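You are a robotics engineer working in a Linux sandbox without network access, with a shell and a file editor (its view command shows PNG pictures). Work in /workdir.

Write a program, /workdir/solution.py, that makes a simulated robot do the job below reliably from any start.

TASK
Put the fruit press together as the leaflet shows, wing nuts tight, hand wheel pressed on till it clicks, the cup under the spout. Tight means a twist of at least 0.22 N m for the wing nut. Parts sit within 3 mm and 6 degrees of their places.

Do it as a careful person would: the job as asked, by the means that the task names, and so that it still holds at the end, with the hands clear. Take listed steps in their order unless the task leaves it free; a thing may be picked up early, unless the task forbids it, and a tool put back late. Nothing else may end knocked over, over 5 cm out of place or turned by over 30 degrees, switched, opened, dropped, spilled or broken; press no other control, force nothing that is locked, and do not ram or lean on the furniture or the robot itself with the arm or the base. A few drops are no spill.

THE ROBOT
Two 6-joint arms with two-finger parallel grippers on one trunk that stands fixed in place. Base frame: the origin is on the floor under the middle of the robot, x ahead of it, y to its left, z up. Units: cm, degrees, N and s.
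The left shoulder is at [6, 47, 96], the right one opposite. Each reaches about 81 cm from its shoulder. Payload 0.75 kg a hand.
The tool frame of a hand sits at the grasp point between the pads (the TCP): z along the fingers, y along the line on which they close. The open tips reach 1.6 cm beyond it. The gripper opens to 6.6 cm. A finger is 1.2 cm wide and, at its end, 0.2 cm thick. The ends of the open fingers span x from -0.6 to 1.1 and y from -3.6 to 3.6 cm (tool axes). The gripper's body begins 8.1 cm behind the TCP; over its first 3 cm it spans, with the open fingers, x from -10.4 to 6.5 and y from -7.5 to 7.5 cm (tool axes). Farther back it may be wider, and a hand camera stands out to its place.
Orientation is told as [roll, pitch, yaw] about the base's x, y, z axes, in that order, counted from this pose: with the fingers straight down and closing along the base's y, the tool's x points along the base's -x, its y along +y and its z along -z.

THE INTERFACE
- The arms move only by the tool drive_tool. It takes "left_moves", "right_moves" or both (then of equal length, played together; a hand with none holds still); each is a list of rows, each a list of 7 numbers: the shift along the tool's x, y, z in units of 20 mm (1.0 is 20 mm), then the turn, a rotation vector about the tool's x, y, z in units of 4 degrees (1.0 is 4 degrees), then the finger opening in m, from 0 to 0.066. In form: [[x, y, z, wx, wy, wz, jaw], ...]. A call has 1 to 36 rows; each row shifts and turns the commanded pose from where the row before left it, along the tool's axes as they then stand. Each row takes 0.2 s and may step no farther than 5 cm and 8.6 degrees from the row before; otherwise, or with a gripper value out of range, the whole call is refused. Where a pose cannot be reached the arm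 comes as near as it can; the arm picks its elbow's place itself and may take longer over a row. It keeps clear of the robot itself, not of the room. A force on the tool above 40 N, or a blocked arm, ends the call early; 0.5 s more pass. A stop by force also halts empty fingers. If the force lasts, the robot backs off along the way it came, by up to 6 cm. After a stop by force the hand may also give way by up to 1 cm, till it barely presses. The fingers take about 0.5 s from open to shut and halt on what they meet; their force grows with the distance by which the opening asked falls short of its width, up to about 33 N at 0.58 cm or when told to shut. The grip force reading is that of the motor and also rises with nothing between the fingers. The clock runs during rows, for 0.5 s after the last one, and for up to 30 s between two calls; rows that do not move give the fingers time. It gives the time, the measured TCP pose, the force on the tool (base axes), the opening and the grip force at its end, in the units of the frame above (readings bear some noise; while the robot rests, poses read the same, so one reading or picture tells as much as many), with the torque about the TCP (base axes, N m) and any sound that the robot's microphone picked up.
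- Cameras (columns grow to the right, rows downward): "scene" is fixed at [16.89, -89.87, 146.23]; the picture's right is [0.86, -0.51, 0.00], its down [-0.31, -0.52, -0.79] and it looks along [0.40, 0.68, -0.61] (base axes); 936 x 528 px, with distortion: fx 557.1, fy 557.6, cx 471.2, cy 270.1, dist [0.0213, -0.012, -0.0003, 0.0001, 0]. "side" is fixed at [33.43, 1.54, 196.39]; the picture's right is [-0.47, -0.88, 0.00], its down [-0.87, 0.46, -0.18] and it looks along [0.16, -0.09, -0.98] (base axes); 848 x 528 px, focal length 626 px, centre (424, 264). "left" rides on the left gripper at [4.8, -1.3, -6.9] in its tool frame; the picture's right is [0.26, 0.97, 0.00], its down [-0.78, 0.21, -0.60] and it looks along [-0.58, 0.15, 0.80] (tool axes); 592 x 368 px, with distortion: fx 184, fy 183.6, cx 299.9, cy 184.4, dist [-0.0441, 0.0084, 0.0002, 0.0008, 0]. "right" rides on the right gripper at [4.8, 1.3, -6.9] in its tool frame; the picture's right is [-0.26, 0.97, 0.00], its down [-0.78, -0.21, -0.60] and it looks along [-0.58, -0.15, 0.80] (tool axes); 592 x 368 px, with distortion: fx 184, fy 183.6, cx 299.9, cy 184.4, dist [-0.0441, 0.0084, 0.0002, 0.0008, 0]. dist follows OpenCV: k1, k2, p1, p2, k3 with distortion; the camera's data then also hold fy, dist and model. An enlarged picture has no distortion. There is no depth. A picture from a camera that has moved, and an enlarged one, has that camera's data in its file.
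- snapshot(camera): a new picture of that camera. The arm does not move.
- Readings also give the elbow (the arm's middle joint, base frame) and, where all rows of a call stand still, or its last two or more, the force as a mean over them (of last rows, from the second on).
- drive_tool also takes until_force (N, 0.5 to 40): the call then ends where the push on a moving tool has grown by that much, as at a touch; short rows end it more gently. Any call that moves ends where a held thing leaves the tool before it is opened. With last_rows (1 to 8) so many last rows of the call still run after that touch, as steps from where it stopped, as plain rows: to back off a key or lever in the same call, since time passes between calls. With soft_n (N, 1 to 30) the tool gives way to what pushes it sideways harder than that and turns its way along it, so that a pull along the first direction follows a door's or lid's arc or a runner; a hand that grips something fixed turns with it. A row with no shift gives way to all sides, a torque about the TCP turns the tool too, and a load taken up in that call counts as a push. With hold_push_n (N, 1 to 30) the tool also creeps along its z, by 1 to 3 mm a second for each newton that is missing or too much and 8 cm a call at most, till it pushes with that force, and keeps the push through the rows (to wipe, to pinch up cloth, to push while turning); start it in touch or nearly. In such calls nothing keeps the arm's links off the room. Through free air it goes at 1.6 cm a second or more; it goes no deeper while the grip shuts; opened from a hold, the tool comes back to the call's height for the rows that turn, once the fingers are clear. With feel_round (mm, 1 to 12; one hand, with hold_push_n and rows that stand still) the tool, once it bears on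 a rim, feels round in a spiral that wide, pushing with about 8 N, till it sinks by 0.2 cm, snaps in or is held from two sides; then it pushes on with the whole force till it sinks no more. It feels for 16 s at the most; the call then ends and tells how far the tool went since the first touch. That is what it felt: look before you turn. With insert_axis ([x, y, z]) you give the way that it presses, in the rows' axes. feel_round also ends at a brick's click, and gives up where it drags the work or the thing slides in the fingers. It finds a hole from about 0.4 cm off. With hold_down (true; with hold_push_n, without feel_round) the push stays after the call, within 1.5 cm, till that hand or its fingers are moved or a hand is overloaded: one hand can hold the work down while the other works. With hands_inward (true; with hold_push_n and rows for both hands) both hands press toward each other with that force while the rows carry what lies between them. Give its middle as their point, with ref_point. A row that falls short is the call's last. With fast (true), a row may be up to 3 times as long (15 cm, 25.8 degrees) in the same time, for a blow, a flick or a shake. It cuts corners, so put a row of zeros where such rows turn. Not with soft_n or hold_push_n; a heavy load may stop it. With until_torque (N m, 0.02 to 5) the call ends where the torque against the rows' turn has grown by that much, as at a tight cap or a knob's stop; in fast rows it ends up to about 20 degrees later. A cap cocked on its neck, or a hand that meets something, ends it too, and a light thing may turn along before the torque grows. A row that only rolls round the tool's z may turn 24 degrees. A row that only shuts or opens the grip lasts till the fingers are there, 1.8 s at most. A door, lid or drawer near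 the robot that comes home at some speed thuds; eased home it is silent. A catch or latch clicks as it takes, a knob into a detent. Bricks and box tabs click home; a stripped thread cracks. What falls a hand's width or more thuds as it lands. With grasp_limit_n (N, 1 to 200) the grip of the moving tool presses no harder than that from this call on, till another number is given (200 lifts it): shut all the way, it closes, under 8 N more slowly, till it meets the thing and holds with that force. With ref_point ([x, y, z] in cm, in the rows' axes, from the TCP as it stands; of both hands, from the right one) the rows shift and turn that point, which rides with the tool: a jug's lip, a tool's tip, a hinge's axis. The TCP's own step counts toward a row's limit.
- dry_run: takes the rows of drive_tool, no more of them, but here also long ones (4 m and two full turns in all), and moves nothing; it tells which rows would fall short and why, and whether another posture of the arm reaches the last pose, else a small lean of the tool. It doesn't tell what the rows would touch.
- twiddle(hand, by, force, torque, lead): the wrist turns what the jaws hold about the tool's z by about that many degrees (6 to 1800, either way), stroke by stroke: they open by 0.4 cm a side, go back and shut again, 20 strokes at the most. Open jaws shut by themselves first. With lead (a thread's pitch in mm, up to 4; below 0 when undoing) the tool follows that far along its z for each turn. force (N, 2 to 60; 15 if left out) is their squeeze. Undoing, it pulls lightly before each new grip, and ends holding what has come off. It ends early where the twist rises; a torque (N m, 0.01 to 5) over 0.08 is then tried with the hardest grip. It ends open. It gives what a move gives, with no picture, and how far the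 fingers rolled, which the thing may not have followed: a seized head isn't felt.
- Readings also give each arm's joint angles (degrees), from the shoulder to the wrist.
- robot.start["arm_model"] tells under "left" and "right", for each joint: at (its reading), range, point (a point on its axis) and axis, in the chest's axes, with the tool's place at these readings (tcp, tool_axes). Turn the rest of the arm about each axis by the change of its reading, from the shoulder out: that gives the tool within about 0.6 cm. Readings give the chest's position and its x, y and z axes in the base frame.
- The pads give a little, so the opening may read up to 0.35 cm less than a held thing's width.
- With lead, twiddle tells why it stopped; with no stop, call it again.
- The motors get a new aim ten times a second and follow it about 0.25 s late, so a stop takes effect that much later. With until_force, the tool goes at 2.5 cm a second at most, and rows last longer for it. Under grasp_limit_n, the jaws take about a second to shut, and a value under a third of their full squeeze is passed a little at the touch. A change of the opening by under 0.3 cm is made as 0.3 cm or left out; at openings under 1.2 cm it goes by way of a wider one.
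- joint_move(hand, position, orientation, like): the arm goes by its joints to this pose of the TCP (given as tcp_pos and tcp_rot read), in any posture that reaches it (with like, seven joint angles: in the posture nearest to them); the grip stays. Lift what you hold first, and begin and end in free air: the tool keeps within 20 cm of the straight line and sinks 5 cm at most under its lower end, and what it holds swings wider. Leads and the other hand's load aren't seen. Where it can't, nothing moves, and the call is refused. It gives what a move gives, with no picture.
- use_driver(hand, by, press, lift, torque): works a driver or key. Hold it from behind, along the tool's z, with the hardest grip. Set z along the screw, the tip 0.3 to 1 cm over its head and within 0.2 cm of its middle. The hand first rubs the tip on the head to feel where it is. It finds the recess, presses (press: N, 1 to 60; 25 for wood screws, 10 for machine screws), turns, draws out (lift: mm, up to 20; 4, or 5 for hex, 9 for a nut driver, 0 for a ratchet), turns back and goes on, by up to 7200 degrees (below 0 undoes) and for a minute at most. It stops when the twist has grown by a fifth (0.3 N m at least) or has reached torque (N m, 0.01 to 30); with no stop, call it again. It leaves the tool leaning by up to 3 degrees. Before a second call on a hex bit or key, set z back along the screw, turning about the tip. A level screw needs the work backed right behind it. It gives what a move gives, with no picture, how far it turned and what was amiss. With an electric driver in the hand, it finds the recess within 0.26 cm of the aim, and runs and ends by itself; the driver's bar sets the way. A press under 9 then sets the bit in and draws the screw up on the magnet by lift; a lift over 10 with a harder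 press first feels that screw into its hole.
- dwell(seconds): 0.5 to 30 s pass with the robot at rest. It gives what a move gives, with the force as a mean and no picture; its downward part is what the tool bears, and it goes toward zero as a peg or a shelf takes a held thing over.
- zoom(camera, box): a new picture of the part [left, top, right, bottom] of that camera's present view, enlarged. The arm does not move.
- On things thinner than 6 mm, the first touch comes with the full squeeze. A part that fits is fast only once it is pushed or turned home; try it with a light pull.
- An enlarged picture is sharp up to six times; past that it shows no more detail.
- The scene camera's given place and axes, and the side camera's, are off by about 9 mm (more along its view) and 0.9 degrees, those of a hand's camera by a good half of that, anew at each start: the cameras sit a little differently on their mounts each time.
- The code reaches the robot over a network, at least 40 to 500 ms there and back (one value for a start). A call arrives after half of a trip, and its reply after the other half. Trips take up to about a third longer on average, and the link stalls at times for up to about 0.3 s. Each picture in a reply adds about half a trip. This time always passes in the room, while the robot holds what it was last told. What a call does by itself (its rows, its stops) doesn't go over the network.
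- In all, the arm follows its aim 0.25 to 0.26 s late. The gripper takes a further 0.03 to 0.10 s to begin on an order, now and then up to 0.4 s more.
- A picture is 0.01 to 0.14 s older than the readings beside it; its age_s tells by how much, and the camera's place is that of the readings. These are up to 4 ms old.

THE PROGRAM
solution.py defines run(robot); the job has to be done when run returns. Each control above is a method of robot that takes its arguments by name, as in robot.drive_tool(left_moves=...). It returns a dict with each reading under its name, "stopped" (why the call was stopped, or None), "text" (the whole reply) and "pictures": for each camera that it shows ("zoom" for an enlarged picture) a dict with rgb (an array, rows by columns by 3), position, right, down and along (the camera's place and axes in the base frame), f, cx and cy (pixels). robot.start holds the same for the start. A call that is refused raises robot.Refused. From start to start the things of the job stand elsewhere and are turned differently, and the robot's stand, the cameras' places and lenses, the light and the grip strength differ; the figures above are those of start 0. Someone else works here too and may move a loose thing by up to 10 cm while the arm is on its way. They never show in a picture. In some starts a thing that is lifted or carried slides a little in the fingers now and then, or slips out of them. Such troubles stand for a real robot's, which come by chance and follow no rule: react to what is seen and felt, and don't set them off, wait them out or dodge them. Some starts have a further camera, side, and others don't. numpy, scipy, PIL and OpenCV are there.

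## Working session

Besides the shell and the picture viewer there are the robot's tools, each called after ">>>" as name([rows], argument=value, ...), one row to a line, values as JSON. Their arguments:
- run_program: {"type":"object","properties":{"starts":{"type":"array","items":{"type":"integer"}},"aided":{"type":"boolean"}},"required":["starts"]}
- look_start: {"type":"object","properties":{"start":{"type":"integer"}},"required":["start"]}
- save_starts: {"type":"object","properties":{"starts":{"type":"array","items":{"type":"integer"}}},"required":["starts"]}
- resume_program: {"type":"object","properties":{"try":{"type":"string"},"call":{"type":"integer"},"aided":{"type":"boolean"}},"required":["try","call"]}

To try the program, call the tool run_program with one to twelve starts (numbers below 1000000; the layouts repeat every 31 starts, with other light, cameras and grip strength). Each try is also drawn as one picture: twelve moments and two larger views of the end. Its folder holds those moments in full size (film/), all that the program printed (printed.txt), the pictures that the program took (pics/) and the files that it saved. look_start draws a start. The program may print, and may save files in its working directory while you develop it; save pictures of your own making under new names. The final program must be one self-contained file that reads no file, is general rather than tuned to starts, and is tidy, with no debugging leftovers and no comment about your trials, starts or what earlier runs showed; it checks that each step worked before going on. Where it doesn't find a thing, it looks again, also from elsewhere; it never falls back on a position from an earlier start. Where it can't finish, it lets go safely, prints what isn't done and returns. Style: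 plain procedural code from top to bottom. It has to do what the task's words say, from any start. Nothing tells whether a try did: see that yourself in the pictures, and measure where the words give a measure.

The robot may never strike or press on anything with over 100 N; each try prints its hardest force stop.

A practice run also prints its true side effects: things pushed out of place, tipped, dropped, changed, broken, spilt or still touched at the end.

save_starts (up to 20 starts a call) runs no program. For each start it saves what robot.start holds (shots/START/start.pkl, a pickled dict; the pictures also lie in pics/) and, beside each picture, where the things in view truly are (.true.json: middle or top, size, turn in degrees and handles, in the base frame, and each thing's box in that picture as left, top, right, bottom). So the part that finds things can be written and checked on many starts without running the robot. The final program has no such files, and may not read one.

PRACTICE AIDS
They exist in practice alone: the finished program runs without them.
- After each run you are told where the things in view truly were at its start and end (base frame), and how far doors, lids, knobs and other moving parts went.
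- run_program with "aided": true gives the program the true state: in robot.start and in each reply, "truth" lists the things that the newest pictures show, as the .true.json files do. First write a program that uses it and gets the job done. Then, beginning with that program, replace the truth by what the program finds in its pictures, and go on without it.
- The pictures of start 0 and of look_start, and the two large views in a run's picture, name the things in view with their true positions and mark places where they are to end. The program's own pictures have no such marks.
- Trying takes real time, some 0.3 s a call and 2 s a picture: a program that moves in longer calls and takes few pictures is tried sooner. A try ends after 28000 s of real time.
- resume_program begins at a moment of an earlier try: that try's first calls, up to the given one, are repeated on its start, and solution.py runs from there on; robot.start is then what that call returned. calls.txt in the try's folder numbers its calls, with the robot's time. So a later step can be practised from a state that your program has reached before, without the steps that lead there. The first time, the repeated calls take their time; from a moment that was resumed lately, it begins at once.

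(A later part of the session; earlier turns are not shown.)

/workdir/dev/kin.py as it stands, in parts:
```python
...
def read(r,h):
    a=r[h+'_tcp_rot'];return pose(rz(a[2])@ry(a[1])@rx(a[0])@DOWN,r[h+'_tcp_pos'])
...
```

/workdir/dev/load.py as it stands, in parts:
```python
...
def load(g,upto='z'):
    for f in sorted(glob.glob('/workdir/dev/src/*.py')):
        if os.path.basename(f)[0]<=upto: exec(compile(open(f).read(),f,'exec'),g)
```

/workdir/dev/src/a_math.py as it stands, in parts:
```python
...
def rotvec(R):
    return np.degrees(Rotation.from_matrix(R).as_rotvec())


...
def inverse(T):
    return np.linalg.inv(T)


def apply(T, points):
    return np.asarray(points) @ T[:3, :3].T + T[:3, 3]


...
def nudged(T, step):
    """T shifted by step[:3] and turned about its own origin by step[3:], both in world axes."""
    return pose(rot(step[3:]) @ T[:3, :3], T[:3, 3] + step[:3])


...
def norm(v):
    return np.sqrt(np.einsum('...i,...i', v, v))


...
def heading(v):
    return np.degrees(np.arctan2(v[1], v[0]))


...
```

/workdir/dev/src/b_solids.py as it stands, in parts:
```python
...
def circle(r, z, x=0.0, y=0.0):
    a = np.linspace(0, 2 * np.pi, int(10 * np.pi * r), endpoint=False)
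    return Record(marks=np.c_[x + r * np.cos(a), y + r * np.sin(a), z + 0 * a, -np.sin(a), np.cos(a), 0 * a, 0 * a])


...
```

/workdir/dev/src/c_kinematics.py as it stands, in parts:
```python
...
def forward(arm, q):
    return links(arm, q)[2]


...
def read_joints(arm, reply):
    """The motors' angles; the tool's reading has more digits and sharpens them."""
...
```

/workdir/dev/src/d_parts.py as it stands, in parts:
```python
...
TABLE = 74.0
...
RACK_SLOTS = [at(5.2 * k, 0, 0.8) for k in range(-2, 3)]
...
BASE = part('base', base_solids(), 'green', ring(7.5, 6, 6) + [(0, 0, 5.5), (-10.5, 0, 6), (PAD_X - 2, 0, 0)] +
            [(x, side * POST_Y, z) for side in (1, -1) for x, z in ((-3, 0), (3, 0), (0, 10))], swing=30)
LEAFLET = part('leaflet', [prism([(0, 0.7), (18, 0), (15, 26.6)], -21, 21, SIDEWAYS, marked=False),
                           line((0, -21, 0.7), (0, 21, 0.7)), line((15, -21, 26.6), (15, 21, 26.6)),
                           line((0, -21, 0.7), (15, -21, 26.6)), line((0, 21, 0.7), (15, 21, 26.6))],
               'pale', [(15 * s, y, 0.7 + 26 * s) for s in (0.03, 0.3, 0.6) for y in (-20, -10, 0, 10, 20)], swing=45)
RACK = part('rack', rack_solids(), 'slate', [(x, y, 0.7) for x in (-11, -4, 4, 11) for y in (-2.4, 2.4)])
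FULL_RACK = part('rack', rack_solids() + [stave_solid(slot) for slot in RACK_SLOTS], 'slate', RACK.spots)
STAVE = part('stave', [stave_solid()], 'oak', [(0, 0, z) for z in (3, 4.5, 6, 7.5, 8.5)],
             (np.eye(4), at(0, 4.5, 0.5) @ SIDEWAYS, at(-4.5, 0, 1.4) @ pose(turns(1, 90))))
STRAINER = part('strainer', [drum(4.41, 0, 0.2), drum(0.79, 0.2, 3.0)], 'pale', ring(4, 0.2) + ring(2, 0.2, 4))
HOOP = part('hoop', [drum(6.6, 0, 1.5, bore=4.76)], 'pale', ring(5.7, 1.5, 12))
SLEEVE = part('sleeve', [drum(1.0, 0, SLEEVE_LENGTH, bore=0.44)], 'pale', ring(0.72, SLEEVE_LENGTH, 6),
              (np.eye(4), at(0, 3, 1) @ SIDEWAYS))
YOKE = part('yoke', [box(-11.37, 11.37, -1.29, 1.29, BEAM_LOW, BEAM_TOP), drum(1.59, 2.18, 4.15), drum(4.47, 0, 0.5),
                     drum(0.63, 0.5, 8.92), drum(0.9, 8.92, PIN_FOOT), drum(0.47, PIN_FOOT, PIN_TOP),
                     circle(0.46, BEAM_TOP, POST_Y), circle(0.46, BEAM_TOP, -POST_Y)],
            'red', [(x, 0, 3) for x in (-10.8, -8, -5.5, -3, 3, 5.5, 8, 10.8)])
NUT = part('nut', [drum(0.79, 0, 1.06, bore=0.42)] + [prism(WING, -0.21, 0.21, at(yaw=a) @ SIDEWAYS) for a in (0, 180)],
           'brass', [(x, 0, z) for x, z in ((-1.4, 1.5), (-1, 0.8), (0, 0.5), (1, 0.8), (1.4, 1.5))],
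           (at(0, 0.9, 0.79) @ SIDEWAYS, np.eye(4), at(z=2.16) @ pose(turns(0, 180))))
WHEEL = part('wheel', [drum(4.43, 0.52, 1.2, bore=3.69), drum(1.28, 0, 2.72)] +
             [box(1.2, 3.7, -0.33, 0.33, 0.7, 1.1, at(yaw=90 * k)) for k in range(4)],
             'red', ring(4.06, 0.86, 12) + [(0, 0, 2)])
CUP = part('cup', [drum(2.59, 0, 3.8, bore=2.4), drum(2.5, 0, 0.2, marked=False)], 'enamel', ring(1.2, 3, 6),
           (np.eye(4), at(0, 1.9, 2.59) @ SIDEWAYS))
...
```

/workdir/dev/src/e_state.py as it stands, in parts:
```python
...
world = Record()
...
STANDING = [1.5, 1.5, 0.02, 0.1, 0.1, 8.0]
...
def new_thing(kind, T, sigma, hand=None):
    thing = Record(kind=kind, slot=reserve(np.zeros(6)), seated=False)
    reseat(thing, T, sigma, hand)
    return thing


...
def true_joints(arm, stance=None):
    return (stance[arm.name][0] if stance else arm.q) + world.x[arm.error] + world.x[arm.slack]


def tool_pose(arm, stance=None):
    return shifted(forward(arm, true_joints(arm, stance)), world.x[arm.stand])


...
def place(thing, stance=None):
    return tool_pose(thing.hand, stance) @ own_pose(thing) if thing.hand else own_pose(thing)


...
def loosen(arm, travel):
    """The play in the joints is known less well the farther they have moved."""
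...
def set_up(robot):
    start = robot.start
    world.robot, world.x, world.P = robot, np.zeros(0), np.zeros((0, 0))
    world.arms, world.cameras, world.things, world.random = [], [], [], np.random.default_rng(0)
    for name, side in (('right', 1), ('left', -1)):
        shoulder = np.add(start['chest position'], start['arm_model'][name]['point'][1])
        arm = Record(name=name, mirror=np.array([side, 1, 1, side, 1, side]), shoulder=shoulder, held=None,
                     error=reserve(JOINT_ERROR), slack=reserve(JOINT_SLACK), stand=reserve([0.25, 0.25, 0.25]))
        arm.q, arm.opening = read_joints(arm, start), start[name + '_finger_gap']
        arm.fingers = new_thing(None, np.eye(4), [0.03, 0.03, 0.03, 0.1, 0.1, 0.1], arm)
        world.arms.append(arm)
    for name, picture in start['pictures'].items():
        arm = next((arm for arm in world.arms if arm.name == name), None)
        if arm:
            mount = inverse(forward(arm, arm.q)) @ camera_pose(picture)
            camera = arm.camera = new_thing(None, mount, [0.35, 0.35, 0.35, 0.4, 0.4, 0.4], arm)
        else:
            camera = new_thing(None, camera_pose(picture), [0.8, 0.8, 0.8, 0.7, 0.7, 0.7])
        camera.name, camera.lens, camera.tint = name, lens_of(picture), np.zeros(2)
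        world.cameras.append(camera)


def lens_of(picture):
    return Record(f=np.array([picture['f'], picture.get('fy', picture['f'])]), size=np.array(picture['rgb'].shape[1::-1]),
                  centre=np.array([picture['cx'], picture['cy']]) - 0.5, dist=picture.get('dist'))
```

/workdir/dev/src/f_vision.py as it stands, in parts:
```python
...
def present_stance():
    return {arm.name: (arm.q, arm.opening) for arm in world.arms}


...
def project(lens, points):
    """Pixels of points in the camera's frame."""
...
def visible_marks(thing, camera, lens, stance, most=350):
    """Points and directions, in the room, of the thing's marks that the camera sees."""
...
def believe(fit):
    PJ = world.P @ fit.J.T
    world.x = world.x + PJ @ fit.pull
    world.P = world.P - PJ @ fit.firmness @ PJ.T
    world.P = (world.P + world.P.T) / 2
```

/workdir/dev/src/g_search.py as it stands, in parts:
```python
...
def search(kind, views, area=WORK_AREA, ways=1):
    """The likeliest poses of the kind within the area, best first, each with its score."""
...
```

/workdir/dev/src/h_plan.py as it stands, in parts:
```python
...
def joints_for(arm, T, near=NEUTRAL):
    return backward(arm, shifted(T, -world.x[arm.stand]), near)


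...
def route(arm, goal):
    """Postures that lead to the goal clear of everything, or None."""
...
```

```bash
cd /workdir/dev; cat load.py dbg.py exp_util.py t_search.py t_plan.py why.py t_pock.py layouts.py; cat ../solution.py; ls ../runs ../shots | head -90
```

```text
import glob,os
os.environ.setdefault('OMP_NUM_THREADS','1')
def load(g,upto='z'):
    for f in sorted(glob.glob('/workdir/dev/src/*.py')):
        if os.path.basename(f)[0]<=upto: exec(compile(open(f).read(),f,'exec'),g)
from load import load
load(globals())
import pickle,time,os,sys
from show import grid
np.set_printoptions(precision=2,suppress=True,linewidth=200)
_mv=make_view
def make_view(camera,picture):
    v=_mv(camera,picture);v.rgb=picture['rgb'];return v
def draw(v,things,scale=1,crop=None):
    im=v.rgb.copy() if scale==1 else cv2.resize(v.rgb,None,fx=scale,fy=scale,interpolation=cv2.INTER_CUBIC)
    for t in things:
        P,D=visible_marks(t,v.camera,v.lens,v.stance,2000)
        uv=project(v.lens,apply(inverse(place(v.camera,v.stance)),P))
        for u in (uv+0.5)*scale-0.5: cv2.circle(im,(int(u[0]*16),int(u[1]*16)),8,(255,0,255),-1,cv2.LINE_AA,4)
    return im
def survey_views(s,run='015'):
    o,t=pickle.load(open(f'/workdir/runs/{run}_start{s}/survey.pkl','rb'))
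    set_up(Record(start=pickle.load(open(f'/workdir/shots/{s}/start.pkl','rb'))))
    V=[]
    for c,r,p in o:
        for a in world.arms: a.q,a.opening=read_joints(a,r),r[a.name+'_finger_gap']
        V.append(make_view(next(k for k in world.cameras if k.name==c),p))
    return V,t
from load import load
load(globals(),'c')
import pickle,os
def mkarm(name):
    s=1 if name=='right' else -1
    return Record(name=name,shoulder=np.array([6,-47.*s,96]),mirror=np.array([s,1,1,s,1,s]),jaw=6.6)
def rpy(T):
    return Rotation.from_matrix(T[:3,:3]@FINGERS_DOWN).as_euler('xyz',degrees=True)
def jm(robot,a,q):
    T=forward(a,q);r=robot.joint_move(hand=a.name,position=T[:3,3].tolist(),orientation=rpy(T).tolist(),like=np.insert(q*a.mirror,2,0).tolist());a.aim=q.copy();return r
def rows(a,Q):
    T=forward(a,np.vstack([a.aim,Q]));a.aim=np.array(Q[-1]);out=[]
    for A,B in zip(T[:-1],T[1:]):
        D=inverse(A)@B;out.append([*(D[:3,3]/2),*(rotvec(D[:3,:3])/4),a.jaw/100])
    return out
def go(robot,a,q):
    n=int(np.abs(q-a.aim).sum()/6)+1;Q=np.linspace(a.aim,q,n+1)[1:]
    while True:
        aim=a.aim.copy();R=np.array(rows(a,Q));a.aim=aim
        if norm(R[:,:3]).max()<2 and norm(R[:,3:6]).max()<2: break
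        n+=1;Q=np.linspace(a.aim,q,n+1)[1:]
    for i in range(0,n,36): r=robot.drive_tool(**{a.name+'_moves':rows(a,Q[i:i+36])})
    return r
def tool(p,az,tilt,roll=0): return pose(turns(2,az)@turns(1,180-tilt)@turns(2,roll),p)
from dbg import *
KIND={'oak stave':STAVE,'post sleeve':SLEEVE,'strainer disc':STRAINER,'basket hoop':HOOP,'press yoke':YOKE,'enamel juice cup':CUP}
s=int(sys.argv[1]);V,tr=survey_views(s,*sys.argv[3:]);mode=sys.argv[2]
if mode=='h': V=V[2:]
t0=time.time()
for v in V:
    if v.camera.hand: believe(measure(v.camera.hand.fingers,v))
R=[search(BASE,[v])[0] for v in V];print('base',[(T[:2,3].round(),round(heading(T[:,0])),round(q,2)) for T,q in R],time.time()-t0)
order=np.argsort([-q for T,q in R]);base=new_thing(BASE,R[order[0]][0],[6,6,.02,.1,.1,8]);world.things.append(base)
for i in order:
    f=measure(base,V[i])
    if f:
        print(i,f.count,round(f.quality,2),round(f.surprise,1),end=' | ')
        if f.quality>0.4: believe(f)
print(place(base)[:3,3],heading(place(base)[:,0]))
for kind in (LEAFLET,FULL_RACK,FULL_RACK,YOKE,WHEEL,HOOP,STRAINER,CUP,NUT,NUT,SLEEVE,SLEEVE):
    t0=time.time();R=search(kind,V);t=new_thing(kind,R[0][0],STANDING);world.things.append(t);Q=[]
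    for v in V:
        f=measure(t,v)
        if f and f.count>40:
            Q.append(f.quality)
            if f.quality>0.45: believe(f)
    p=place(t)[:3,3];e=[norm(p[:2]-k['centre'][:2]) for k in tr if KIND[k['name']].name==kind.name or (kind.name=='rack' and 'stave' in k['name'])]
    print(kind.name,p,round(heading(place(t)[:,0])),'err',np.round(min(e),2) if e else '','score',np.array([q for T,q in R]),'Q',np.array(Q),round(time.time()-t0,1))
grid([draw(v,world.things) for v in V],'/tmp/m.png',cols=3,w=592)
from dbg import *
L={**pickle.load(open('lay_a.pkl','rb')),**pickle.load(open('lay_b.pkl','rb'))}
K={k.name:k for k in (BASE,LEAFLET,RACK,STAVE,STRAINER,HOOP,SLEEVE,YOKE,NUT,WHEEL,CUP)}
def desc(ms):
    if not ms: return 'NONE'
    return '+'.join(f"{m.arm.name[0]}{round(np.degrees(np.arccos(-m.grip.T[2,2])))}{'w' if m.grip.width>2.7 else ''}{'^' if m.grip.T[2,0]>0.01 else ''}:{m.cost:.0f}" for m in ms)
def setup(s):
    set_up(Record(start=pickle.load(open(f'../shots/{s}/start.pkl','rb'))))
    B=[T for n,T in L[s] if n=='base'][0]
    for n,T in L[s]:
        if n=='leaflet': T=at(B[0,3]+21,B[1,3],74)
        if n=='base': T=at(*(np.round(B[:2,3]/5)*5),74)
        world.things.append(new_thing(K[n],T,STANDING))
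        if n=='base': world.base=world.things[-1]
    for a in world.arms: a.q=PARK.copy()
def do(kind,target):
    c=[t for t in world.things if t.kind is kind and not t.seated];t0=time.time()
    P=[(best_move(t,resting_spot(kind,place(t)),target)) for t in c];P=[p for p in P if p and p.cost<=11]
    if P: ms=[min(P,key=lambda m:m.cost)]
    else:
        t=min(c,key=lambda t:norm(place(t)[:3,3]-target.places[0][:3,3]));ms=plan_moves(t,target)
    t=ms[0].thing if ms else c[0];reseat(t,target.places[0],STANDING);t.seated=True
    print(kind.name[:3],desc(ms),end=' ',flush=True)
if __name__=='__main__':
  for s in map(int,sys.argv[1:]):
    setup(s);t0=time.time();print(s,place(world.base)[:2,3],end=' ')
    do(STRAINER,spot(seats(STRAINER,0,0,TRAY_FLOOR+.1),[Z*1.2,Z*2.6]))
    d=np.array([[norm(pocket_spot(k).places[0][:3,3]-a.shoulder) for a in world.arms] for k in range(10)]);o=np.argsort(d[:,0]-d[:,1]);far=np.zeros(10);far[o[:5]]=d[o[:5],0];far[o[5:]]=d[o[5:],1]
    for k in np.argsort(-far): do(STAVE,pocket_spot(k))
    do(HOOP,spot(seats(HOOP,0,0,13.8),[Z*1.5,Z*3]))
    for y in (1,-1): do(SLEEVE,spot(seats(SLEEVE,0,y*POST_Y,COLUMN_TOP+.1),[Z*4,Z*8.8]))
    do(YOKE,spot(seats(YOKE,0,0,15.6,90),[Z*1.5,Z*3]))
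    for y in (1,-1): do(NUT,spot(seats(NUT,0,y*POST_Y,20.0),[Z*1,Z*2]))
    do(WHEEL,spot(seats(WHEEL,0,0,24.9),[Z*1,Z*2]))
    do(CUP,spot(seats(CUP,PAD_X,0,PAD_TOP+.1),[Z*.4-X*2,Z*.4-X*4.5,Z*3-X*5]))
    print(round(time.time()-t0),'s')
from t_plan import *
NAMES=['fing','palm','mount','lens','fore']
def gname(g): return f"{round(np.degrees(np.arccos(np.clip(-g.T[2,2],-1,1))))}{'w' if g.width>2.7 else ''}{'^' if g.T[2,0]>0.01 else ''}"
def why(thing,where,arm,label=''):
    out=[]
    for g in thing.kind.grips:
        tools,Q,c=reaches(where,arm,g)
        if not np.isfinite(c.min()): continue
        s=stance_at(thing,where,arm,g)
        if s: out.append(f'{gname(g)}={s.cost:.1f}');continue
        k=c.argmin();oth=[t for t in world.things if t is not thing];sh=arm_shapes(arm,Q[k],g.opening)[:5]
        O=list(zip([t.kind.name for t in oth]+['table','wall','trunk','self'],shapes_of(oth)+room()+[(thing.kind,where.places[k])]))
        d,n=min((clearance([a],scenery([o]),2)-(0.5 if i else 0),NAMES[i]+'/'+on) for i,a in enumerate(sh) for on,o in O)
        out.append(f'{gname(g)}:{n}{d:.1f}')
    print(label,arm.name,' '.join(out))
if __name__=='__main__':
    setup(24);R,Lf=world.arms
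    st=[t for t in world.things if t.kind is STAVE];st.sort(key=lambda t:-place(t)[1,3])
    for t in (st[0],st[4]): why(t,resting_spot(STAVE,place(t)),Lf,'src')
    for k in (0,1,2): why(st[0],pocket_spot(k),Lf,f'p{k}')
    setup(12);R,Lf=world.arms
    for kind,tg in ((STRAINER,spot(seats(STRAINER,0,0,TRAY_FLOOR+.1),[Z*1.2,Z*2.6])),(HOOP,spot(seats(HOOP,0,0,13.8),[Z*1.5,Z*3]))):
        t=[t for t in world.things if t.kind is kind][0]
        for a in world.arms: why(t,resting_spot(kind,place(t)),a,'src');why(t,tg,a,'dst')
        print([s.places[0][:2,3] for s in free_spots(t)])
from why import *
for px,py in ((45,0),(45,-10),(50,0),(50,-5),(50,-10),(55,0),(55,-5),(55,-10),(60,-5),(60,-10),(65,5),(65,0)):
    if hash((px,py))%1==0 and (len(sys.argv)<2 or (px in (45,55,65))==(sys.argv[1]=='a')):
        setup(0);world.things[:]=[world.base];reseat(world.base,at(px,py,74),STANDING)
        S=[new_thing(STAVE,pocket_spot(k).places[0]@at(z=-.1),STANDING) for k in range(10)];print(px,py)
        for a in world.arms:
            row=[]
            for k in range(10):
                cell=[]
                for full in (1,0):
                    world.things[:]=[world.base]+(S if full else []);w=pocket_spot(k);best=None
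                    for b,g in sorted([(g.cost+reaches(w,a,g)[2].min(),g) for g in STAVE.grips],key=lambda x:x[0]):
                        if b>=(best[0] if best else 99): break
                        s=stance_at(S[k],w,a,g)
                        if s and (not best or s.cost+g.cost<best[0]): best=(s.cost+g.cost,gname(g)+'_'*(s.index//2))
                    cell.append(f'{best[1]}:{best[0]:.0f}' if best else '-')
                row.append(cell[0] if cell[0]==cell[1] else '/'.join(cell))
            print('  ',a.name[0],' '.join(f'{k}){c}' for k,c in enumerate(row) if c!='-'),flush=True)
# rough layouts of all 31 starts for offline planning tests
from dbg import *
import json
KIND={'oak stave':STAVE,'post sleeve':SLEEVE,'strainer disc':STRAINER,'basket hoop':HOOP,'press yoke':YOKE,'enamel juice cup':CUP}
out={}
for s in map(int,sys.argv[2:]):
    st=pickle.load(open(f'../shots/{s}/start.pkl','rb'));set_up(Record(start=st));tr={}
    for c in ('side','scene','left','right'):
        for t in json.load(open(f'../shots/{s}/pics/000_{c}.true.json'))['things']: tr[tuple(t['centre'])]=t
    tr=list(tr.values())
    for t in tr: world.things.append(new_thing(KIND[t['name']],at(*t['centre'][:2],t['foot_top_z'][0],t['yaw']),[.03,.03,.03,.1,.1,.5]))
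    for side in (1,-1):
        S=sorted([t for t in tr if 'stave' in t['name']],key=lambda t:side*t['centre'][1])[:5];world.things.append(new_thing(RACK,at(*S[2]['centre'][:2],74,S[2]['yaw']),[.03,.03,.03,.1,.1,.5]))
    V=[]
    for c in world.cameras:
        v=make_view(c,st['pictures'][c.name]);V.append(v)
        if c.hand: believe(measure(c.hand.fingers,v))
        for t in sorted(world.things,key=lambda t:-t.kind.radius)[:8]:
            f=measure(t,v)
            if f and f.quality>0.55 and f.count>60: believe(f)
    sc=[]
    for kind in (BASE,LEAFLET,WHEEL,NUT,NUT):
        T,q=search(kind,V)[0];world.things.append(new_thing(kind,T,STANDING));sc.append(q)
    out[s]=[(t.kind.name,place(t)) for t in world.things]
    print(s,len(tr),[(t.kind.name[0],*place(t)[:2,3].round().astype(int).tolist(),round(heading(place(t)[:,0])),round(float(q),1)) for t,q in zip(world.things[-5:],sc)],flush=True)
pickle.dump(out,open(sys.argv[1],'wb'))
import sys; sys.path.insert(0,'/workdir/dev')
from exp_util import *
PARK=np.array([0,-40,110,0,70,0.])
def run(robot):
    A=[mkarm(n) for n in ('right','left')];out=[];r=robot.start
    for a in A:
        a.aim=read_joints(a,r);jm(robot,a,a.aim);r=go(robot,a,PARK*1.0)
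    clean=lambda r:{k:v for k,v in r.items() if k not in('truth','pictures','text')}
    for c in ('scene','side'): out.append((c,clean(r),robot.snapshot(camera=c)['pictures'][c]))
    for a in A:
        for q in ([10,-19,102,0,107,-48],[17,-1,87,0,107,-58],[56,10,58,0,91,21],[50,-12,89,0,79,11]):
            r=go(robot,a,q*a.mirror*1.0)
            out.append((a.name,clean(r),robot.snapshot(camera=a.name)['pictures'][a.name]))
        r=go(robot,a,PARK*1.0)
    pickle.dump((out,robot.start['truth']),open('survey.pkl','wb'))
../runs:
001_start0
004_start0
005_start0
006_start0
006_start18
006_start19
006_start2
006_start24
006_start7
007_start0
007_start2
007_start24
008_start0
008_start2
009_start0
010_start0
011_start0
012_start0
013_start0
014_start0
015_start0
015_start1
015_start12
015_start17
015_start24
015_start30
015_start7
015_start8
016_start12
016_start17
016_start26
016_start3
016_start7

../shots:
0
1
10
11
12
13
14
15
16
17
18
19
2
20
21
22
23
24
25
26
27
28
29
3
30
31
32
33
34
35
36
37
38
39
4
5
6
7
8
9
```

View /workdir/start0/pics/000_scene.png

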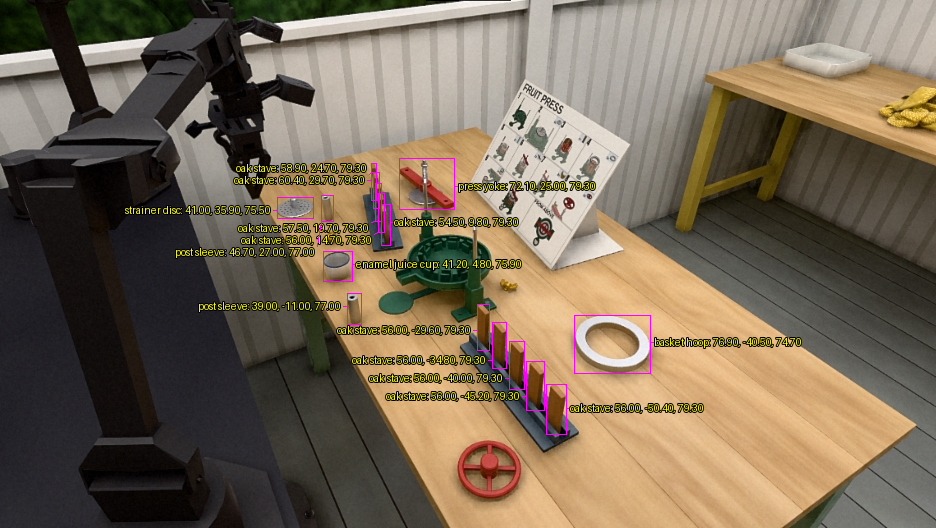

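View /workdir/start0/pics/000_side.png

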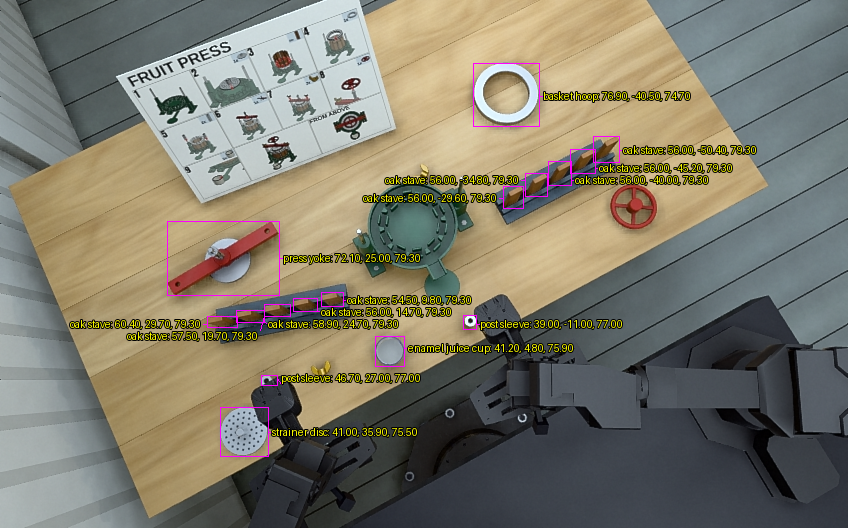

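```bash
cd /workdir/dev; cat > src/i_motion.py <<'EOF'


# ---------------------------------------------------------------- moving the arms
# The joints are soft: a command has to lead its joint by the sag and, the way it moves, by the friction.

class Setback(Exception):
    """A step that did not work and may be tried again."""


def call(control, **arguments):
    reply = getattr(world.robot, control)(**arguments)
    for arm in world.arms:
        q = read_joints(arm, reply)
        loosen(arm, np.abs(q - arm.q))
        arm.q, arm.opening = q, reply[arm.name + '_finger_gap']
    return reply


def sag_and_friction(arm, q):
    T = forward(arm, q)
    r = norm((T[:3, 3] - 14 * T[:3, 2] - arm.shoulder)[:2])
    return np.array([0, -0.024 * r, -0.7, 0, -0.15, 0]), np.array([0.25, 0.0145 * r, 0.45, 0.3, 0.35, 0.3])


def swing_to(arm, aim):
    """Go by the joints; this also makes the command known again after the robot has changed it."""
    aim = np.clip(aim, LOWEST - 1, HIGHEST + 1)
    T = forward(arm, aim)
    angles = Rotation.from_matrix(T[:3, :3] @ FINGERS_DOWN).as_euler('xyz', degrees=True)
    reply = call('joint_move', hand=arm.name, position=T[:3, 3].tolist(), orientation=angles.tolist(),
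                 like=np.insert(aim * arm.mirror, 2, 0).tolist())
    arm.aim, arm.drift = aim, np.zeros(6)
    if reply['stopped']:
        relax(arm)
        raise Setback('the arm met something on its way')


def relax(arm):
    swing_to(arm, arm.q + sag_and_friction(arm, arm.q)[0])


def drive(arm, aims, **options):
    """Send the command through these postures, a row for each."""
    aims = np.clip(aims, LOWEST - 1, HIGHEST + 1)
    poses, before = forward(arm, np.vstack([arm.aim, aims])), arm.q
    rows = [[*step[:3, 3] / 2, *rotvec(step[:3, :3]) / 4, arm.jaw / 100] for step in inverse(poses[:-1]) @ poses[1:]]
    reply = call('drive_tool', **{arm.name + '_moves': np.array(rows).tolist()}, **options)
    arm.aim, arm.drift = aims[-1], np.sign(arm.q - before) * (np.abs(arm.q - before) > 0.03)
    if reply['stopped']:
        relax(arm)
    return reply


def aims_for(arm, postures):
    """The commands that bring the joints through these true postures."""
    last, drift = true_joints(arm), arm.drift
    unseen = last - arm.q
    lead = arm.aim - arm.q - sag_and_friction(arm, arm.q)[0]
    aims = []
    for q in postures:
        sag, friction = sag_and_friction(arm, q)
        pushed = np.clip(lead + 4 * (q - last), np.minimum(-friction, lead), np.maximum(friction, lead))
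        lead, drift = np.where((q - last) * drift > 0, lead, pushed), np.where((q - last) * drift > 0, drift, 0)
        aims.append(q - unseen + sag + lead)
        last = q
    return np.array(aims)


def postures_to(arm, goals, pace):
    """Postures along straight lines through the tool poses, at most pace apart."""
    q, T, postures = true_joints(arm), tool_pose(arm), []
    for goal in goals:
        step = gap(T, goal)
        n = 1 + int(max(norm(step[:3]) / pace, norm(step[3:]) / 4))
        for k in range(n):
            q = joints_for(arm, nudged(T, step * (k + 1) / n), q)
            postures.append(q)
        T = goal
    return postures


def glide(arm, *goals, pace=0.5):
    aims = aims_for(arm, postures_to(arm, goals, pace))
    for first in range(0, len(aims), 36):
        if drive(arm, aims[first:first + 36])['stopped']:
            raise Setback('the hand was stopped')


def set_jaws(arm, opening, **options):
    arm.jaw, drift = opening, arm.drift
    drive(arm, [arm.aim] * 3, **options)
    arm.drift = drift


def travel(arm, goal):
    """Take the arm to a posture through free air."""
    stops = route(arm, goal)
    if stops is None:
        raise Setback('there is no free way for the arm')
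    last = true_joints(arm)
    for stop in stops:
        for q in np.linspace(last, stop, 2 + int(np.abs(stop - last) @ [1, 1, 0.7, 0.3, 0.4, 0.1] / 70))[1:]:
            swing_to(arm, q - world.x[arm.error] + sag_and_friction(arm, q)[0])
        last = stop


def other_arm(arm):
    return world.arms[arm is world.arms[0]]


def park(arm):
    if np.abs(arm.q - PARK).max() > 5:
        travel(arm, PARK + world.x[arm.error])
EOF
cat > src/j_look.py <<'EOF'


# ---------------------------------------------------------------- looking

OUTLOOKS = np.array([[10.0, -19, 102, 0, 107, -48], [17, -1, 87, 0, 107, -58], [56, 10, 58, 0, 91, 21], [50, -12, 89, 0, 79, 11]])
LOOSE_PARTS = [YOKE, WHEEL, HOOP, STRAINER, CUP, NUT, NUT, SLEEVE, SLEEVE]


def take_view(camera, points=None):
    """A new picture, enlarged round the points if there are any."""
    unsteady = np.square([0.005, 0.005, 0.005, 0.02, 0.02, 0.02] if camera.hand else [0.01, 0.01, 0.01, 0.003, 0.003, 0.003])
    world.P[camera.slot, camera.slot] += np.diag(unsteady)
    if points is None:
        return make_view(camera, call('snapshot', camera=camera.name)['pictures'][camera.name])
    size = camera.lens.size
    uv = np.clip(project(camera.lens, apply(inverse(place(camera)), points)), 0, size)
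    extent = size * np.clip(np.max(np.ptp(uv, axis=0) / size), 1 / 6, 1)
    corner = np.clip((uv.min(0) + uv.max(0) - extent) / 2, 0, size - extent)
    frame = [int(round(v)) for v in (*corner, *corner + extent)]
    return make_view(camera, call('zoom', camera=camera.name, box=frame)['pictures']['zoom'])


def fit(thing, view, least=0.45):
    """Measure the thing and believe the result if its edges agree; None if the view does not show it."""
    found = measure(thing, view)
    if found and found.count > 30:
        if found.quality > least and found.surprise < 7:
            believe(found)
            return True
        return False


def ball(centre, radius):
    return centre + radius * np.vstack([np.eye(3), -np.eye(3)])


def shows(camera, thing):
    return len(visible_marks(thing, camera, camera.lens, present_stance(), 100)[0])


def look(things, points, cameras):
    """Measure the things round the points with those cameras that see the last of them; tells how often that one fitted."""
    verdicts = []
    for camera in cameras:
        if shows(camera, things[-1]) > 35:
            view = take_view(camera, points)
            verdicts.append([fit(thing, view) for thing in things][-1])
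    return verdicts.count(True)


def fixed_cameras():
    return [camera for camera in world.cameras if not camera.hand]


def add_thing(kind, T, sigma):
    world.things.append(new_thing(kind, T, sigma))
    return world.things[-1]


def find(kind, views, area=WORK_AREA, ways=1):
    """Add a thing of that kind to the world if the views show one."""
    for T, score in search(kind, views, area, ways):
        if score > 0.35:
            before = world.x, world.P.copy()
            thing = add_thing(kind, T, STANDING)
            verdicts = [fit(thing, view) for view in views]
            if verdicts.count(True) >= max(verdicts.count(False) * 0.7, 1):
                return thing
            world.things.pop()
            world.x, world.P = before


def find_base(views):
    guesses = sorted([search(BASE, [view])[0] + (view,) for view in views], key=lambda guess: -guess[1])
    world.base = add_thing(BASE, guesses[0][0], [6, 6, 0.02, 0.1, 0.1, 8])
    if sum(bool(fit(world.base, view, 0.4)) for _, _, view in guesses) < 2:
        raise Setback('the press was not found')


def survey():
    """Look over the table from all sides and find the press and its parts."""
    for arm in world.arms:
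        swing_to(arm, (arm.q + PARK) / 2)
        swing_to(arm, PARK)
    views = [take_view(camera) for camera in fixed_cameras()]
    for arm in world.arms:
        for q in OUTLOOKS * arm.mirror:
            swing_to(arm, q)
            views.append(take_view(arm.camera))
            fit(arm.fingers, views[-1])
        swing_to(arm, PARK)
    find_base(views)
    press = place(world.base)[:2, 3]
    find(LEAFLET, views, press + [[12, -25], [32, 25]]) or add_thing(LEAFLET, at(press[0] + 18, press[1], TABLE), STANDING)
    for _ in range(2):
        rack = find(FULL_RACK, views)
        if rack:
            rack.kind = RACK
            for slot in RACK_SLOTS:
                add_thing(STAVE, place(rack) @ slot, [0.3, 0.3, 0.03, 1, 1, 2])
    for kind in LOOSE_PARTS:
        find(kind, views)
EOF
python - <<'EOF'
import re
s=open('src/e_state.py').read()
s=s.replace("""        arm.q, arm.opening = read_joints(arm, start), start[name + '_finger_gap']
""","""        arm.q, arm.opening, arm.jaw = read_joints(arm, start), start[name + '_finger_gap'], 6.6
""").replace("camera.name, camera.lens, camera.tint = name, lens_of(picture), np.zeros(2)","camera.name, camera.lens = name, lens_of(picture)")
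open('src/e_state.py','w').write(s)
s=open('src/d_parts.py').read()
s=s.replace("for y in (-20, -10, 0, 10, 20)], swing=45)","for y in (-20, -10, 0, 10, 20)], swing=20)")
open('src/d_parts.py','w').write(s)
EOF
cat > harness.py <<'EOF'
# development harness: logging, overlays, checkpoints
from load import load
load(globals())
import pickle,time,os,sys,glob,traceback
np.set_printoptions(precision=2,suppress=True,linewidth=200)
G=globals();DEV=Record(n=0,pic=0,t0=time.time(),log=None,views=[],save=True,truth={},reply=None)
def log(*a):
    if DEV.log is None: DEV.log=open('log.txt','a')
    print(f'[{DEV.n}]',*[np.round(x,2) if isinstance(x,(float,np.floating,np.ndarray)) else x for x in a],file=DEV.log,flush=True)
NAMED={k:v for k,v in G.items() if isinstance(v,Record) and hasattr(v,'planes')}
class P_(pickle.Pickler):
    def persistent_id(s,o):
        if isinstance(o,Record):
            for k,v in NAMED.items():
                if o is v: return k
        if isinstance(o,Proxy): return 'robot'
class U_(pickle.Unpickler):
    def persistent_load(s,k): return NAMED.get(k)
def checkpoint(label,extra=None):
    with open(f'ck_{DEV.n}.pkl','wb') as f: P_(f).dump((vars(world),DEV.n,extra))
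    log('== CHECKPOINT',label,f'real {time.time()-DEV.t0:.0f} cpu {time.process_time():.0f}')
def restore(path,robot=None):
    w,DEV.n,extra=U_(open(path,'rb')).load();vars(world).update(w);world.robot=robot;return extra
class Proxy:
    def __init__(s,r): s._r=r;s.start=r.start;s.Refused=r.Refused
    def __getattr__(s,k):
        def f(**a):
            try: r=getattr(s._r,k)(**a)
            except s._r.Refused as e: log('REFUSED',k,str(e)[:200]);raise
            DEV.n+=1;DEV.reply=r
            if 'truth' in r and k in('zoom','snapshot'): DEV.truth=r['truth']
            head=r['text'].split('\nt:')[0]
            if k not in('zoom','snapshot') and (r['stopped'] or DEV.verbose or any(w in head for w in('short','reach','sound','heard'))): log('TEXT',k,r['stopped'],head[:400].replace('\n',' | '))
            return r
        return f
DEV.verbose=False
_mv=make_view
def make_view(camera,picture):
    flush();v=_mv(camera,picture);v.rgb=picture['rgb'];v.n=DEV.n;v.things=[];DEV.views.append(v);return v
def draw(v,things,scale=1):
    im=v.rgb.copy() if scale==1 else cv2.resize(v.rgb,None,fx=scale,fy=scale,interpolation=cv2.INTER_CUBIC)
    for t in things:
        P,D=visible_marks(t,v.camera,v.lens,v.stance,600)
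        uv=project(v.lens,apply(inverse(place(v.camera,v.stance)),P))
        for u in (uv+0.5)*scale-0.5: cv2.circle(im,(int(u[0]*16),int(u[1]*16)),10,(255,0,255),-1,cv2.LINE_AA,4)
    return im
def flush():
    DEV.views.clear()
_measure=measure
def measure(thing,view):
    f=_measure(thing,view)
    if f and DEV.fits: log('  fit',view.camera.name,f'f{view.lens.f[0]:.0f}',thing.kind.name if thing.kind else 'fingers',f.count,f'q{f.quality:.2f} s{f.surprise:.1f}',f.nudge)
    return f
DEV.fits=False
_fit=fit
def fit(thing,view,*a):
    r=_fit(thing,view,*a)
    if DEV.save and hasattr(view,'rgb') and DEV.fits:
        view.things.append(thing);os.makedirs('ov',exist_ok=True)
        cv2.imwrite(f'ov/{view.n}.jpg',draw(view,view.things)[...,::-1],[1,88])
    return r
def gname(g): return f"{round(np.degrees(np.arccos(np.clip(-g.T[2,2],-1,1))))}{'w' if g.width>2.7 else ''}{'^' if g.T[2,0]>0.01 else ''}"
def inventory():
    for t in world.things: log(' ',t.kind.name,place(t)[:3,3],round(heading(place(t)[:,0])),'seated'*t.seated)
def guarded(f,robot):
    try: f(Proxy(robot))
    except Exception: log(traceback.format_exc());print(traceback.format_exc()[-600:])
    log(f'END real {time.time()-DEV.t0:.0f} cpu {time.process_time():.0f}')
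EOF
cat > ../solution.py <<'EOF'
import sys; sys.path.insert(0,'/workdir/dev')
from harness import *
def main(robot):
    set_up(robot);DEV.verbose=True;survey();inventory();checkpoint('surveyed')
def run(robot): guarded(main,robot)
EOF
python -c "import harness"
```

```text
(no output)
```

>>> run_program(starts=[24,3], aided=true)

```text
start 24: the program ran to its end; ended at 6 s after 5 calls; force stops 0; side effects: none; picture: runs/017_start24/film.png
truly, at the start (base frame, cm): oak stave middle [46.8, 39.7, 79.3], turned -73.0 degrees; oak stave middle [48.3, 34.7, 79.3], turned -73.0 degrees; oak stave middle [49.9, 29.7, 79.3], turned -73.0 degrees; oak stave middle [51.4, 24.8, 79.3], turned -73.0 degrees; oak stave middle [52.9, 19.8, 79.3], turned -73.0 degrees; oak stave middle [42.9, -15.0, 79.3], turned -92.0 degrees; oak stave middle [42.7, -20.1, 79.3], turned -92.0 degrees; oak stave middle [42.5, -25.3, 79.3], turned -92.0 degrees; oak stave middle [42.3, -30.5, 79.3], turned -92.0 degrees; oak stave middle [42.1, -35.7, 79.3], turned -92.0 degrees; post sleeve middle [30.8, 30.0, 77.0], turned 165.0 degrees; post sleeve middle [29.5, 10.4, 77.0], turned -160.0 degrees; strainer disc middle [36.3, 45.8, 75.5], turned 2.0 degrees; basket hoop middle [56.7, -22.2, 74.7], turned -113.0 degrees; press yoke middle [67.0, 37.6, 79.3], turned -68.0 degrees; enamel juice cup middle [33.4, 22.0, 75.9], turned 28.0 degrees
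truly, at the end (base frame, cm): oak stave middle [46.8, 39.7, 79.3], turned -73.0 degrees; oak stave middle [48.3, 34.7, 79.3], turned -73.0 degrees; oak stave middle [49.9, 29.7, 79.3], turned -73.0 degrees; oak stave middle [51.4, 24.8, 79.3], turned -73.0 degrees; oak stave middle [52.9, 19.8, 79.3], turned -73.0 degrees; oak stave middle [42.9, -15.0, 79.3], turned -92.0 degrees; oak stave middle [42.7, -20.1, 79.3], turned -92.0 degrees; oak stave middle [42.5, -25.3, 79.3], turned -92.0 degrees; oak stave middle [42.3, -30.5, 79.3], turned -92.0 degrees; oak stave middle [42.1, -35.7, 79.3], turned -92.0 degrees; post sleeve middle [30.8, 30.0, 77.0], turned 165.0 degrees; post sleeve middle [29.5, 10.4, 77.0], turned -160.0 degrees; strainer disc middle [36.3, 45.8, 75.5], turned 2.0 degrees; basket hoop middle [56.7, -22.2, 74.7], turned -113.0 degrees; press yoke middle [67.0, 37.6, 79.3], turned -68.0 degrees; enamel juice cup middle [33.4, 22.0, 75.9], turned 28.0 degrees
or camera in fixed_cameras()]
             ~~~~~~~~~^^^^^^^^
  File "/workdir/dev/src/j_look.py", line 14, in take_view
    return make_view(camera, call('snapshot', camera=camera.name)['pictures'][camera.name])
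                             ~~~~^^^^^^^^^^^^^^^^^^^^^^^^^^^^^^^^
  File "/workdir/dev/src/i_motion.py", line 13, in call
    q = read_joints(arm, reply)
  File "/workdir/dev/src/c_kinematics.py", line 57, in read_joints
    q = np.array(reply[arm.name + '_joint angles'])[[0, 1, 3, 4, 5, 6]] * arm.mirror
                 ~~~~~^^^^^^^^^^^^^^^^^^^^^^^^^^^^
KeyError: 'right_joint angles'

start 3: the program ran to its end; ended at 6 s after 5 calls; force stops 0; side effects: none; picture: runs/017_start3/film.png
truly, at the start (base frame, cm): oak stave middle [41.4, 33.8, 79.3], turned -92.0 degrees; oak stave middle [41.2, 28.6, 79.3], turned -92.0 degrees; oak stave middle [41.1, 23.4, 79.3], turned -92.0 degrees; oak stave middle [40.9, 18.2, 79.3], turned -92.0 degrees; oak stave middle [40.7, 13.1, 79.3], turned -92.0 degrees; oak stave middle [46.0, -24.6, 79.3], turned -90.0 degrees; oak stave middle [46.0, -29.8, 79.3], turned -90.0 degrees; oak stave middle [46.0, -35.0, 79.3], turned -90.0 degrees; oak stave middle [46.0, -40.2, 79.3], turned -90.0 degrees; oak stave middle [46.0, -45.4, 79.3], turned -90.0 degrees; post sleeve middle [66.9, 7.2, 77.0], turned 16.0 degrees; post sleeve middle [58.2, -36.1, 77.0], turned -13.0 degrees; strainer disc middle [36.8, 45.5, 75.5], turned 5.0 degrees; basket hoop middle [60.3, -23.6, 74.7], turned 107.0 degrees; press yoke middle [57.3, 35.2, 79.3], turned -96.0 degrees; enamel juice cup middle [40.5, 4.9, 75.9], turned -95.0 degrees
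truly, at the end (base frame, cm): oak stave middle [41.4, 33.8, 79.3], turned -92.0 degrees; oak stave middle [41.2, 28.6, 79.3], turned -92.0 degrees; oak stave middle [41.1, 23.4, 79.3], turned -92.0 degrees; oak stave middle [40.9, 18.2, 79.3], turned -92.0 degrees; oak stave middle [40.7, 13.1, 79.3], turned -92.0 degrees; oak stave middle [46.0, -24.6, 79.3], turned -90.0 degrees; oak stave middle [46.0, -29.8, 79.3], turned -90.0 degrees; oak stave middle [46.0, -35.0, 79.3], turned -90.0 degrees; oak stave middle [46.0, -40.2, 79.3], turned -90.0 degrees; oak stave middle [46.0, -45.4, 79.3], turned -90.0 degrees; post sleeve middle [66.9, 7.2, 77.0], turned 16.0 degrees; post sleeve middle [58.2, -36.1, 77.0], turned -13.0 degrees; strainer disc middle [36.8, 45.5, 75.5], turned 5.0 degrees; basket hoop middle [60.3, -23.6, 74.7], turned 107.0 degrees; press yoke middle [57.3, 35.2, 79.3], turned -96.0 degrees; enamel juice cup middle [40.5, 4.9, 75.9], turned -95.0 degrees
or camera in fixed_cameras()]
             ~~~~~~~~~^^^^^^^^
  File "/workdir/dev/src/j_look.py", line 14, in take_view
    return make_view(camera, call('snapshot', camera=camera.name)['pictures'][camera.name])
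                             ~~~~^^^^^^^^^^^^^^^^^^^^^^^^^^^^^^^^
  File "/workdir/dev/src/i_motion.py", line 13, in call
    q = read_joints(arm, reply)
  File "/workdir/dev/src/c_kinematics.py", line 57, in read_joints
    q = np.array(reply[arm.name + '_joint angles'])[[0, 1, 3, 4, 5, 6]] * arm.mirror
                 ~~~~~^^^^^^^^^^^^^^^^^^^^^^^^^^^^
KeyError: 'right_joint angles'
```

```bash
cd /workdir/runs/017_start24; cut -c1-200 log.txt; cut -c1-150 calls.txt | tail -8; tail -25 ../017_start3/log.txt
```

```text
[1] TEXT joint_move None t: 1.6 | left_tcp_pos: [33.16, 36.46, 111.75] | left_tcp_rot: [0.5, 1.0, 0.0] | left_ft_force: [0.7, -0.7, 0.4] | left_ft_torque: [-0.03, 0.07, -0.02] | left_finger_gap: 6.59 
[2] TEXT joint_move None t: 3.3 | left_tcp_pos: [33.16, 36.47, 111.74] | left_tcp_rot: [0.5, 1.0, 0.0] | left_ft_force: [1.9, 0.1, 0.8] | left_ft_torque: [0.01, 0.03, 0.0] | left_finger_gap: 6.59 | le
[3] TEXT joint_move None t: 4.6 | left_tcp_pos: [33.66, 41.74, 114.06] | left_tcp_rot: [-3.4, -17.8, 0.7] | left_ft_force: [3.1, -2.1, 3.5] | left_ft_torque: [0.01, 0.04, 0.06] | left_finger_gap: 6.59
[4] TEXT joint_move None t: 5.9 | left_tcp_pos: [32.37, 46.84, 117.4] | left_tcp_rot: [-0.1, -38.9, -0.1] | left_ft_force: [2.6, -1.3, 4.3] | left_ft_torque: [0.02, 0.06, 0.06] | left_finger_gap: 6.59
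[5] Traceback (most recent call last):
  File "/workdir/dev/harness.py", line 66, in guarded
    try: f(Proxy(robot))
         ~^^^^^^^^^^^^^^
  File "solution.py", line 4, in main
    set_up(robot);DEV.verbose=True;survey();inventory();checkpoint('surveyed')
                                   ~~~~~~^^
  File "/workdir/dev/src/j_look.py", line 85, in survey
    views = [take_view(camera) for camera in fixed_cameras()]
             ~~~~~~~~~^^^^^^^^
  File "/workdir/dev/src/j_look.py", line 14, in take_view
    return make_view(camera, call('snapshot', camera=camera.name)['pictures'][camera.name])
                             ~~~~^^^^^^^^^^^^^^^^^^^^^^^^^^^^^^^^
  File "/workdir/dev/src/i_motion.py", line 13, in call
    q = read_joints(arm, reply)
  File "/workdir/dev/src/c_kinematics.py", line 57, in read_joints
    q = np.array(reply[arm.name + '_joint angles'])[[0, 1, 3, 4, 5, 6]] * arm.mirror
                 ~~~~~^^^^^^^^^^^^^^^^^^^^^^^^^^^^
KeyError: 'right_joint angles'

[5] END real 7 cpu 1
1 1.6 s joint_move
2 3.3 s joint_move
3 4.6 s joint_move
4 5.9 s joint_move
5 6.1 s snapshot
[1] TEXT joint_move None t: 1.6 | left_tcp_pos: [40.52, 40.96, 109.79] | left_tcp_rot: [0.3, 1.1, 0.0] | left_ft_force: [-0.5, -0.2, -0.9] | left_ft_torque: [-0.06, -0.04, -0.01] | left_finger_gap: 6.6 | left_finger_force: 0.0 | left_joint angles: [10.0, -0.5, 0.0, 83.4, -0.1, 98.3, 9.9] | left_elbow: [11.59, 46.0, 126.11] | right_tcp_pos: [39.78, -26.09, 114.64] | right_tcp_rot: [9.6, -14.9, -1.1] | right_ft_force: [4.3, 3.1, 2.9] | right_ft_to
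[2] TEXT joint_move None t: 3.2 | left_tcp_pos: [40.52, 40.96, 109.8] | left_tcp_rot: [0.3, 1.1, 0.0] | left_ft_force: [-0.9, 0.7, -1.4] | left_ft_torque: [-0.04, -0.02, -0.02] | left_finger_gap: 6.6 | left_finger_force: 0.0 | left_joint angles: [10.0, -0.5, 0.0, 83.4, -0.1, 98.3, 9.9] | left_elbow: [11.59, 46.0, 126.11] | right_tcp_pos: [32.31, -46.81, 117.49] | right_tcp_rot: [0.3, -39.3, -0.2] | right_ft_force: [2.0, 1.1, 2.0] | right_ft_torq
[3] TEXT joint_move None t: 4.4 | left_tcp_pos: [37.06, 44.2, 113.85] | left_tcp_rot: [-1.6, -18.1, 0.3] | left_ft_force: [3.2, -1.3, 3.1] | left_ft_torque: [0.05, 0.05, 0.07] | left_finger_gap: 6.6 | left_finger_force: 0.0 | left_joint angles: [5.2, -19.3, 0.0, 96.7, -0.1, 84.5, 5.2] | left_elbow: [1.7, 47.4, 126.3] | right_tcp_pos: [32.32, -46.89, 117.41] | right_tcp_rot: [0.3, -39.3, -0.1] | right_ft_force: [2.2, 2.4, 2.2] | right_ft_torque: 
[4] TEXT joint_move None t: 5.7 | left_tcp_pos: [32.4, 46.82, 117.34] | left_tcp_rot: [-0.1, -38.8, -0.3] | left_ft_force: [2.5, -0.8, 3.0] | left_ft_torque: [-0.06, 0.09, 0.04] | left_finger_gap: 6.6 | left_finger_force: 0.0 | left_joint angles: [0.3, -39.3, 0.0, 110.0, 0.1, 70.6, -0.1] | left_elbow: [-8.39, 47.09, 123.01] | right_tcp_pos: [32.32, -46.89, 117.39] | right_tcp_rot: [0.3, -39.2, -0.1] | right_ft_force: [2.0, 1.6, 3.8] | right_ft_t
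[5] Traceback (most recent call last):
  File "/workdir/dev/harness.py", line 66, in guarded
    try: f(Proxy(robot))
         ~^^^^^^^^^^^^^^
  File "solution.py", line 4, in main
    set_up(robot);DEV.verbose=True;survey();inventory();checkpoint('surveyed')
                                   ~~~~~~^^
  File "/workdir/dev/src/j_look.py", line 85, in survey
    views = [take_view(camera) for camera in fixed_cameras()]
             ~~~~~~~~~^^^^^^^^
  File "/workdir/dev/src/j_look.py", line 14, in take_view
    return make_view(camera, call('snapshot', camera=camera.name)['pictures'][camera.name])
                             ~~~~^^^^^^^^^^^^^^^^^^^^^^^^^^^^^^^^
  File "/workdir/dev/src/i_motion.py", line 13, in call
    q = read_joints(arm, reply)
  File "/workdir/dev/src/c_kinematics.py", line 57, in read_joints
    q = np.array(reply[arm.name + '_joint angles'])[[0, 1, 3, 4, 5, 6]] * arm.mirror
                 ~~~~~^^^^^^^^^^^^^^^^^^^^^^^^^^^^
KeyError: 'right_joint angles'

[5] END real 6 cpu 1
```

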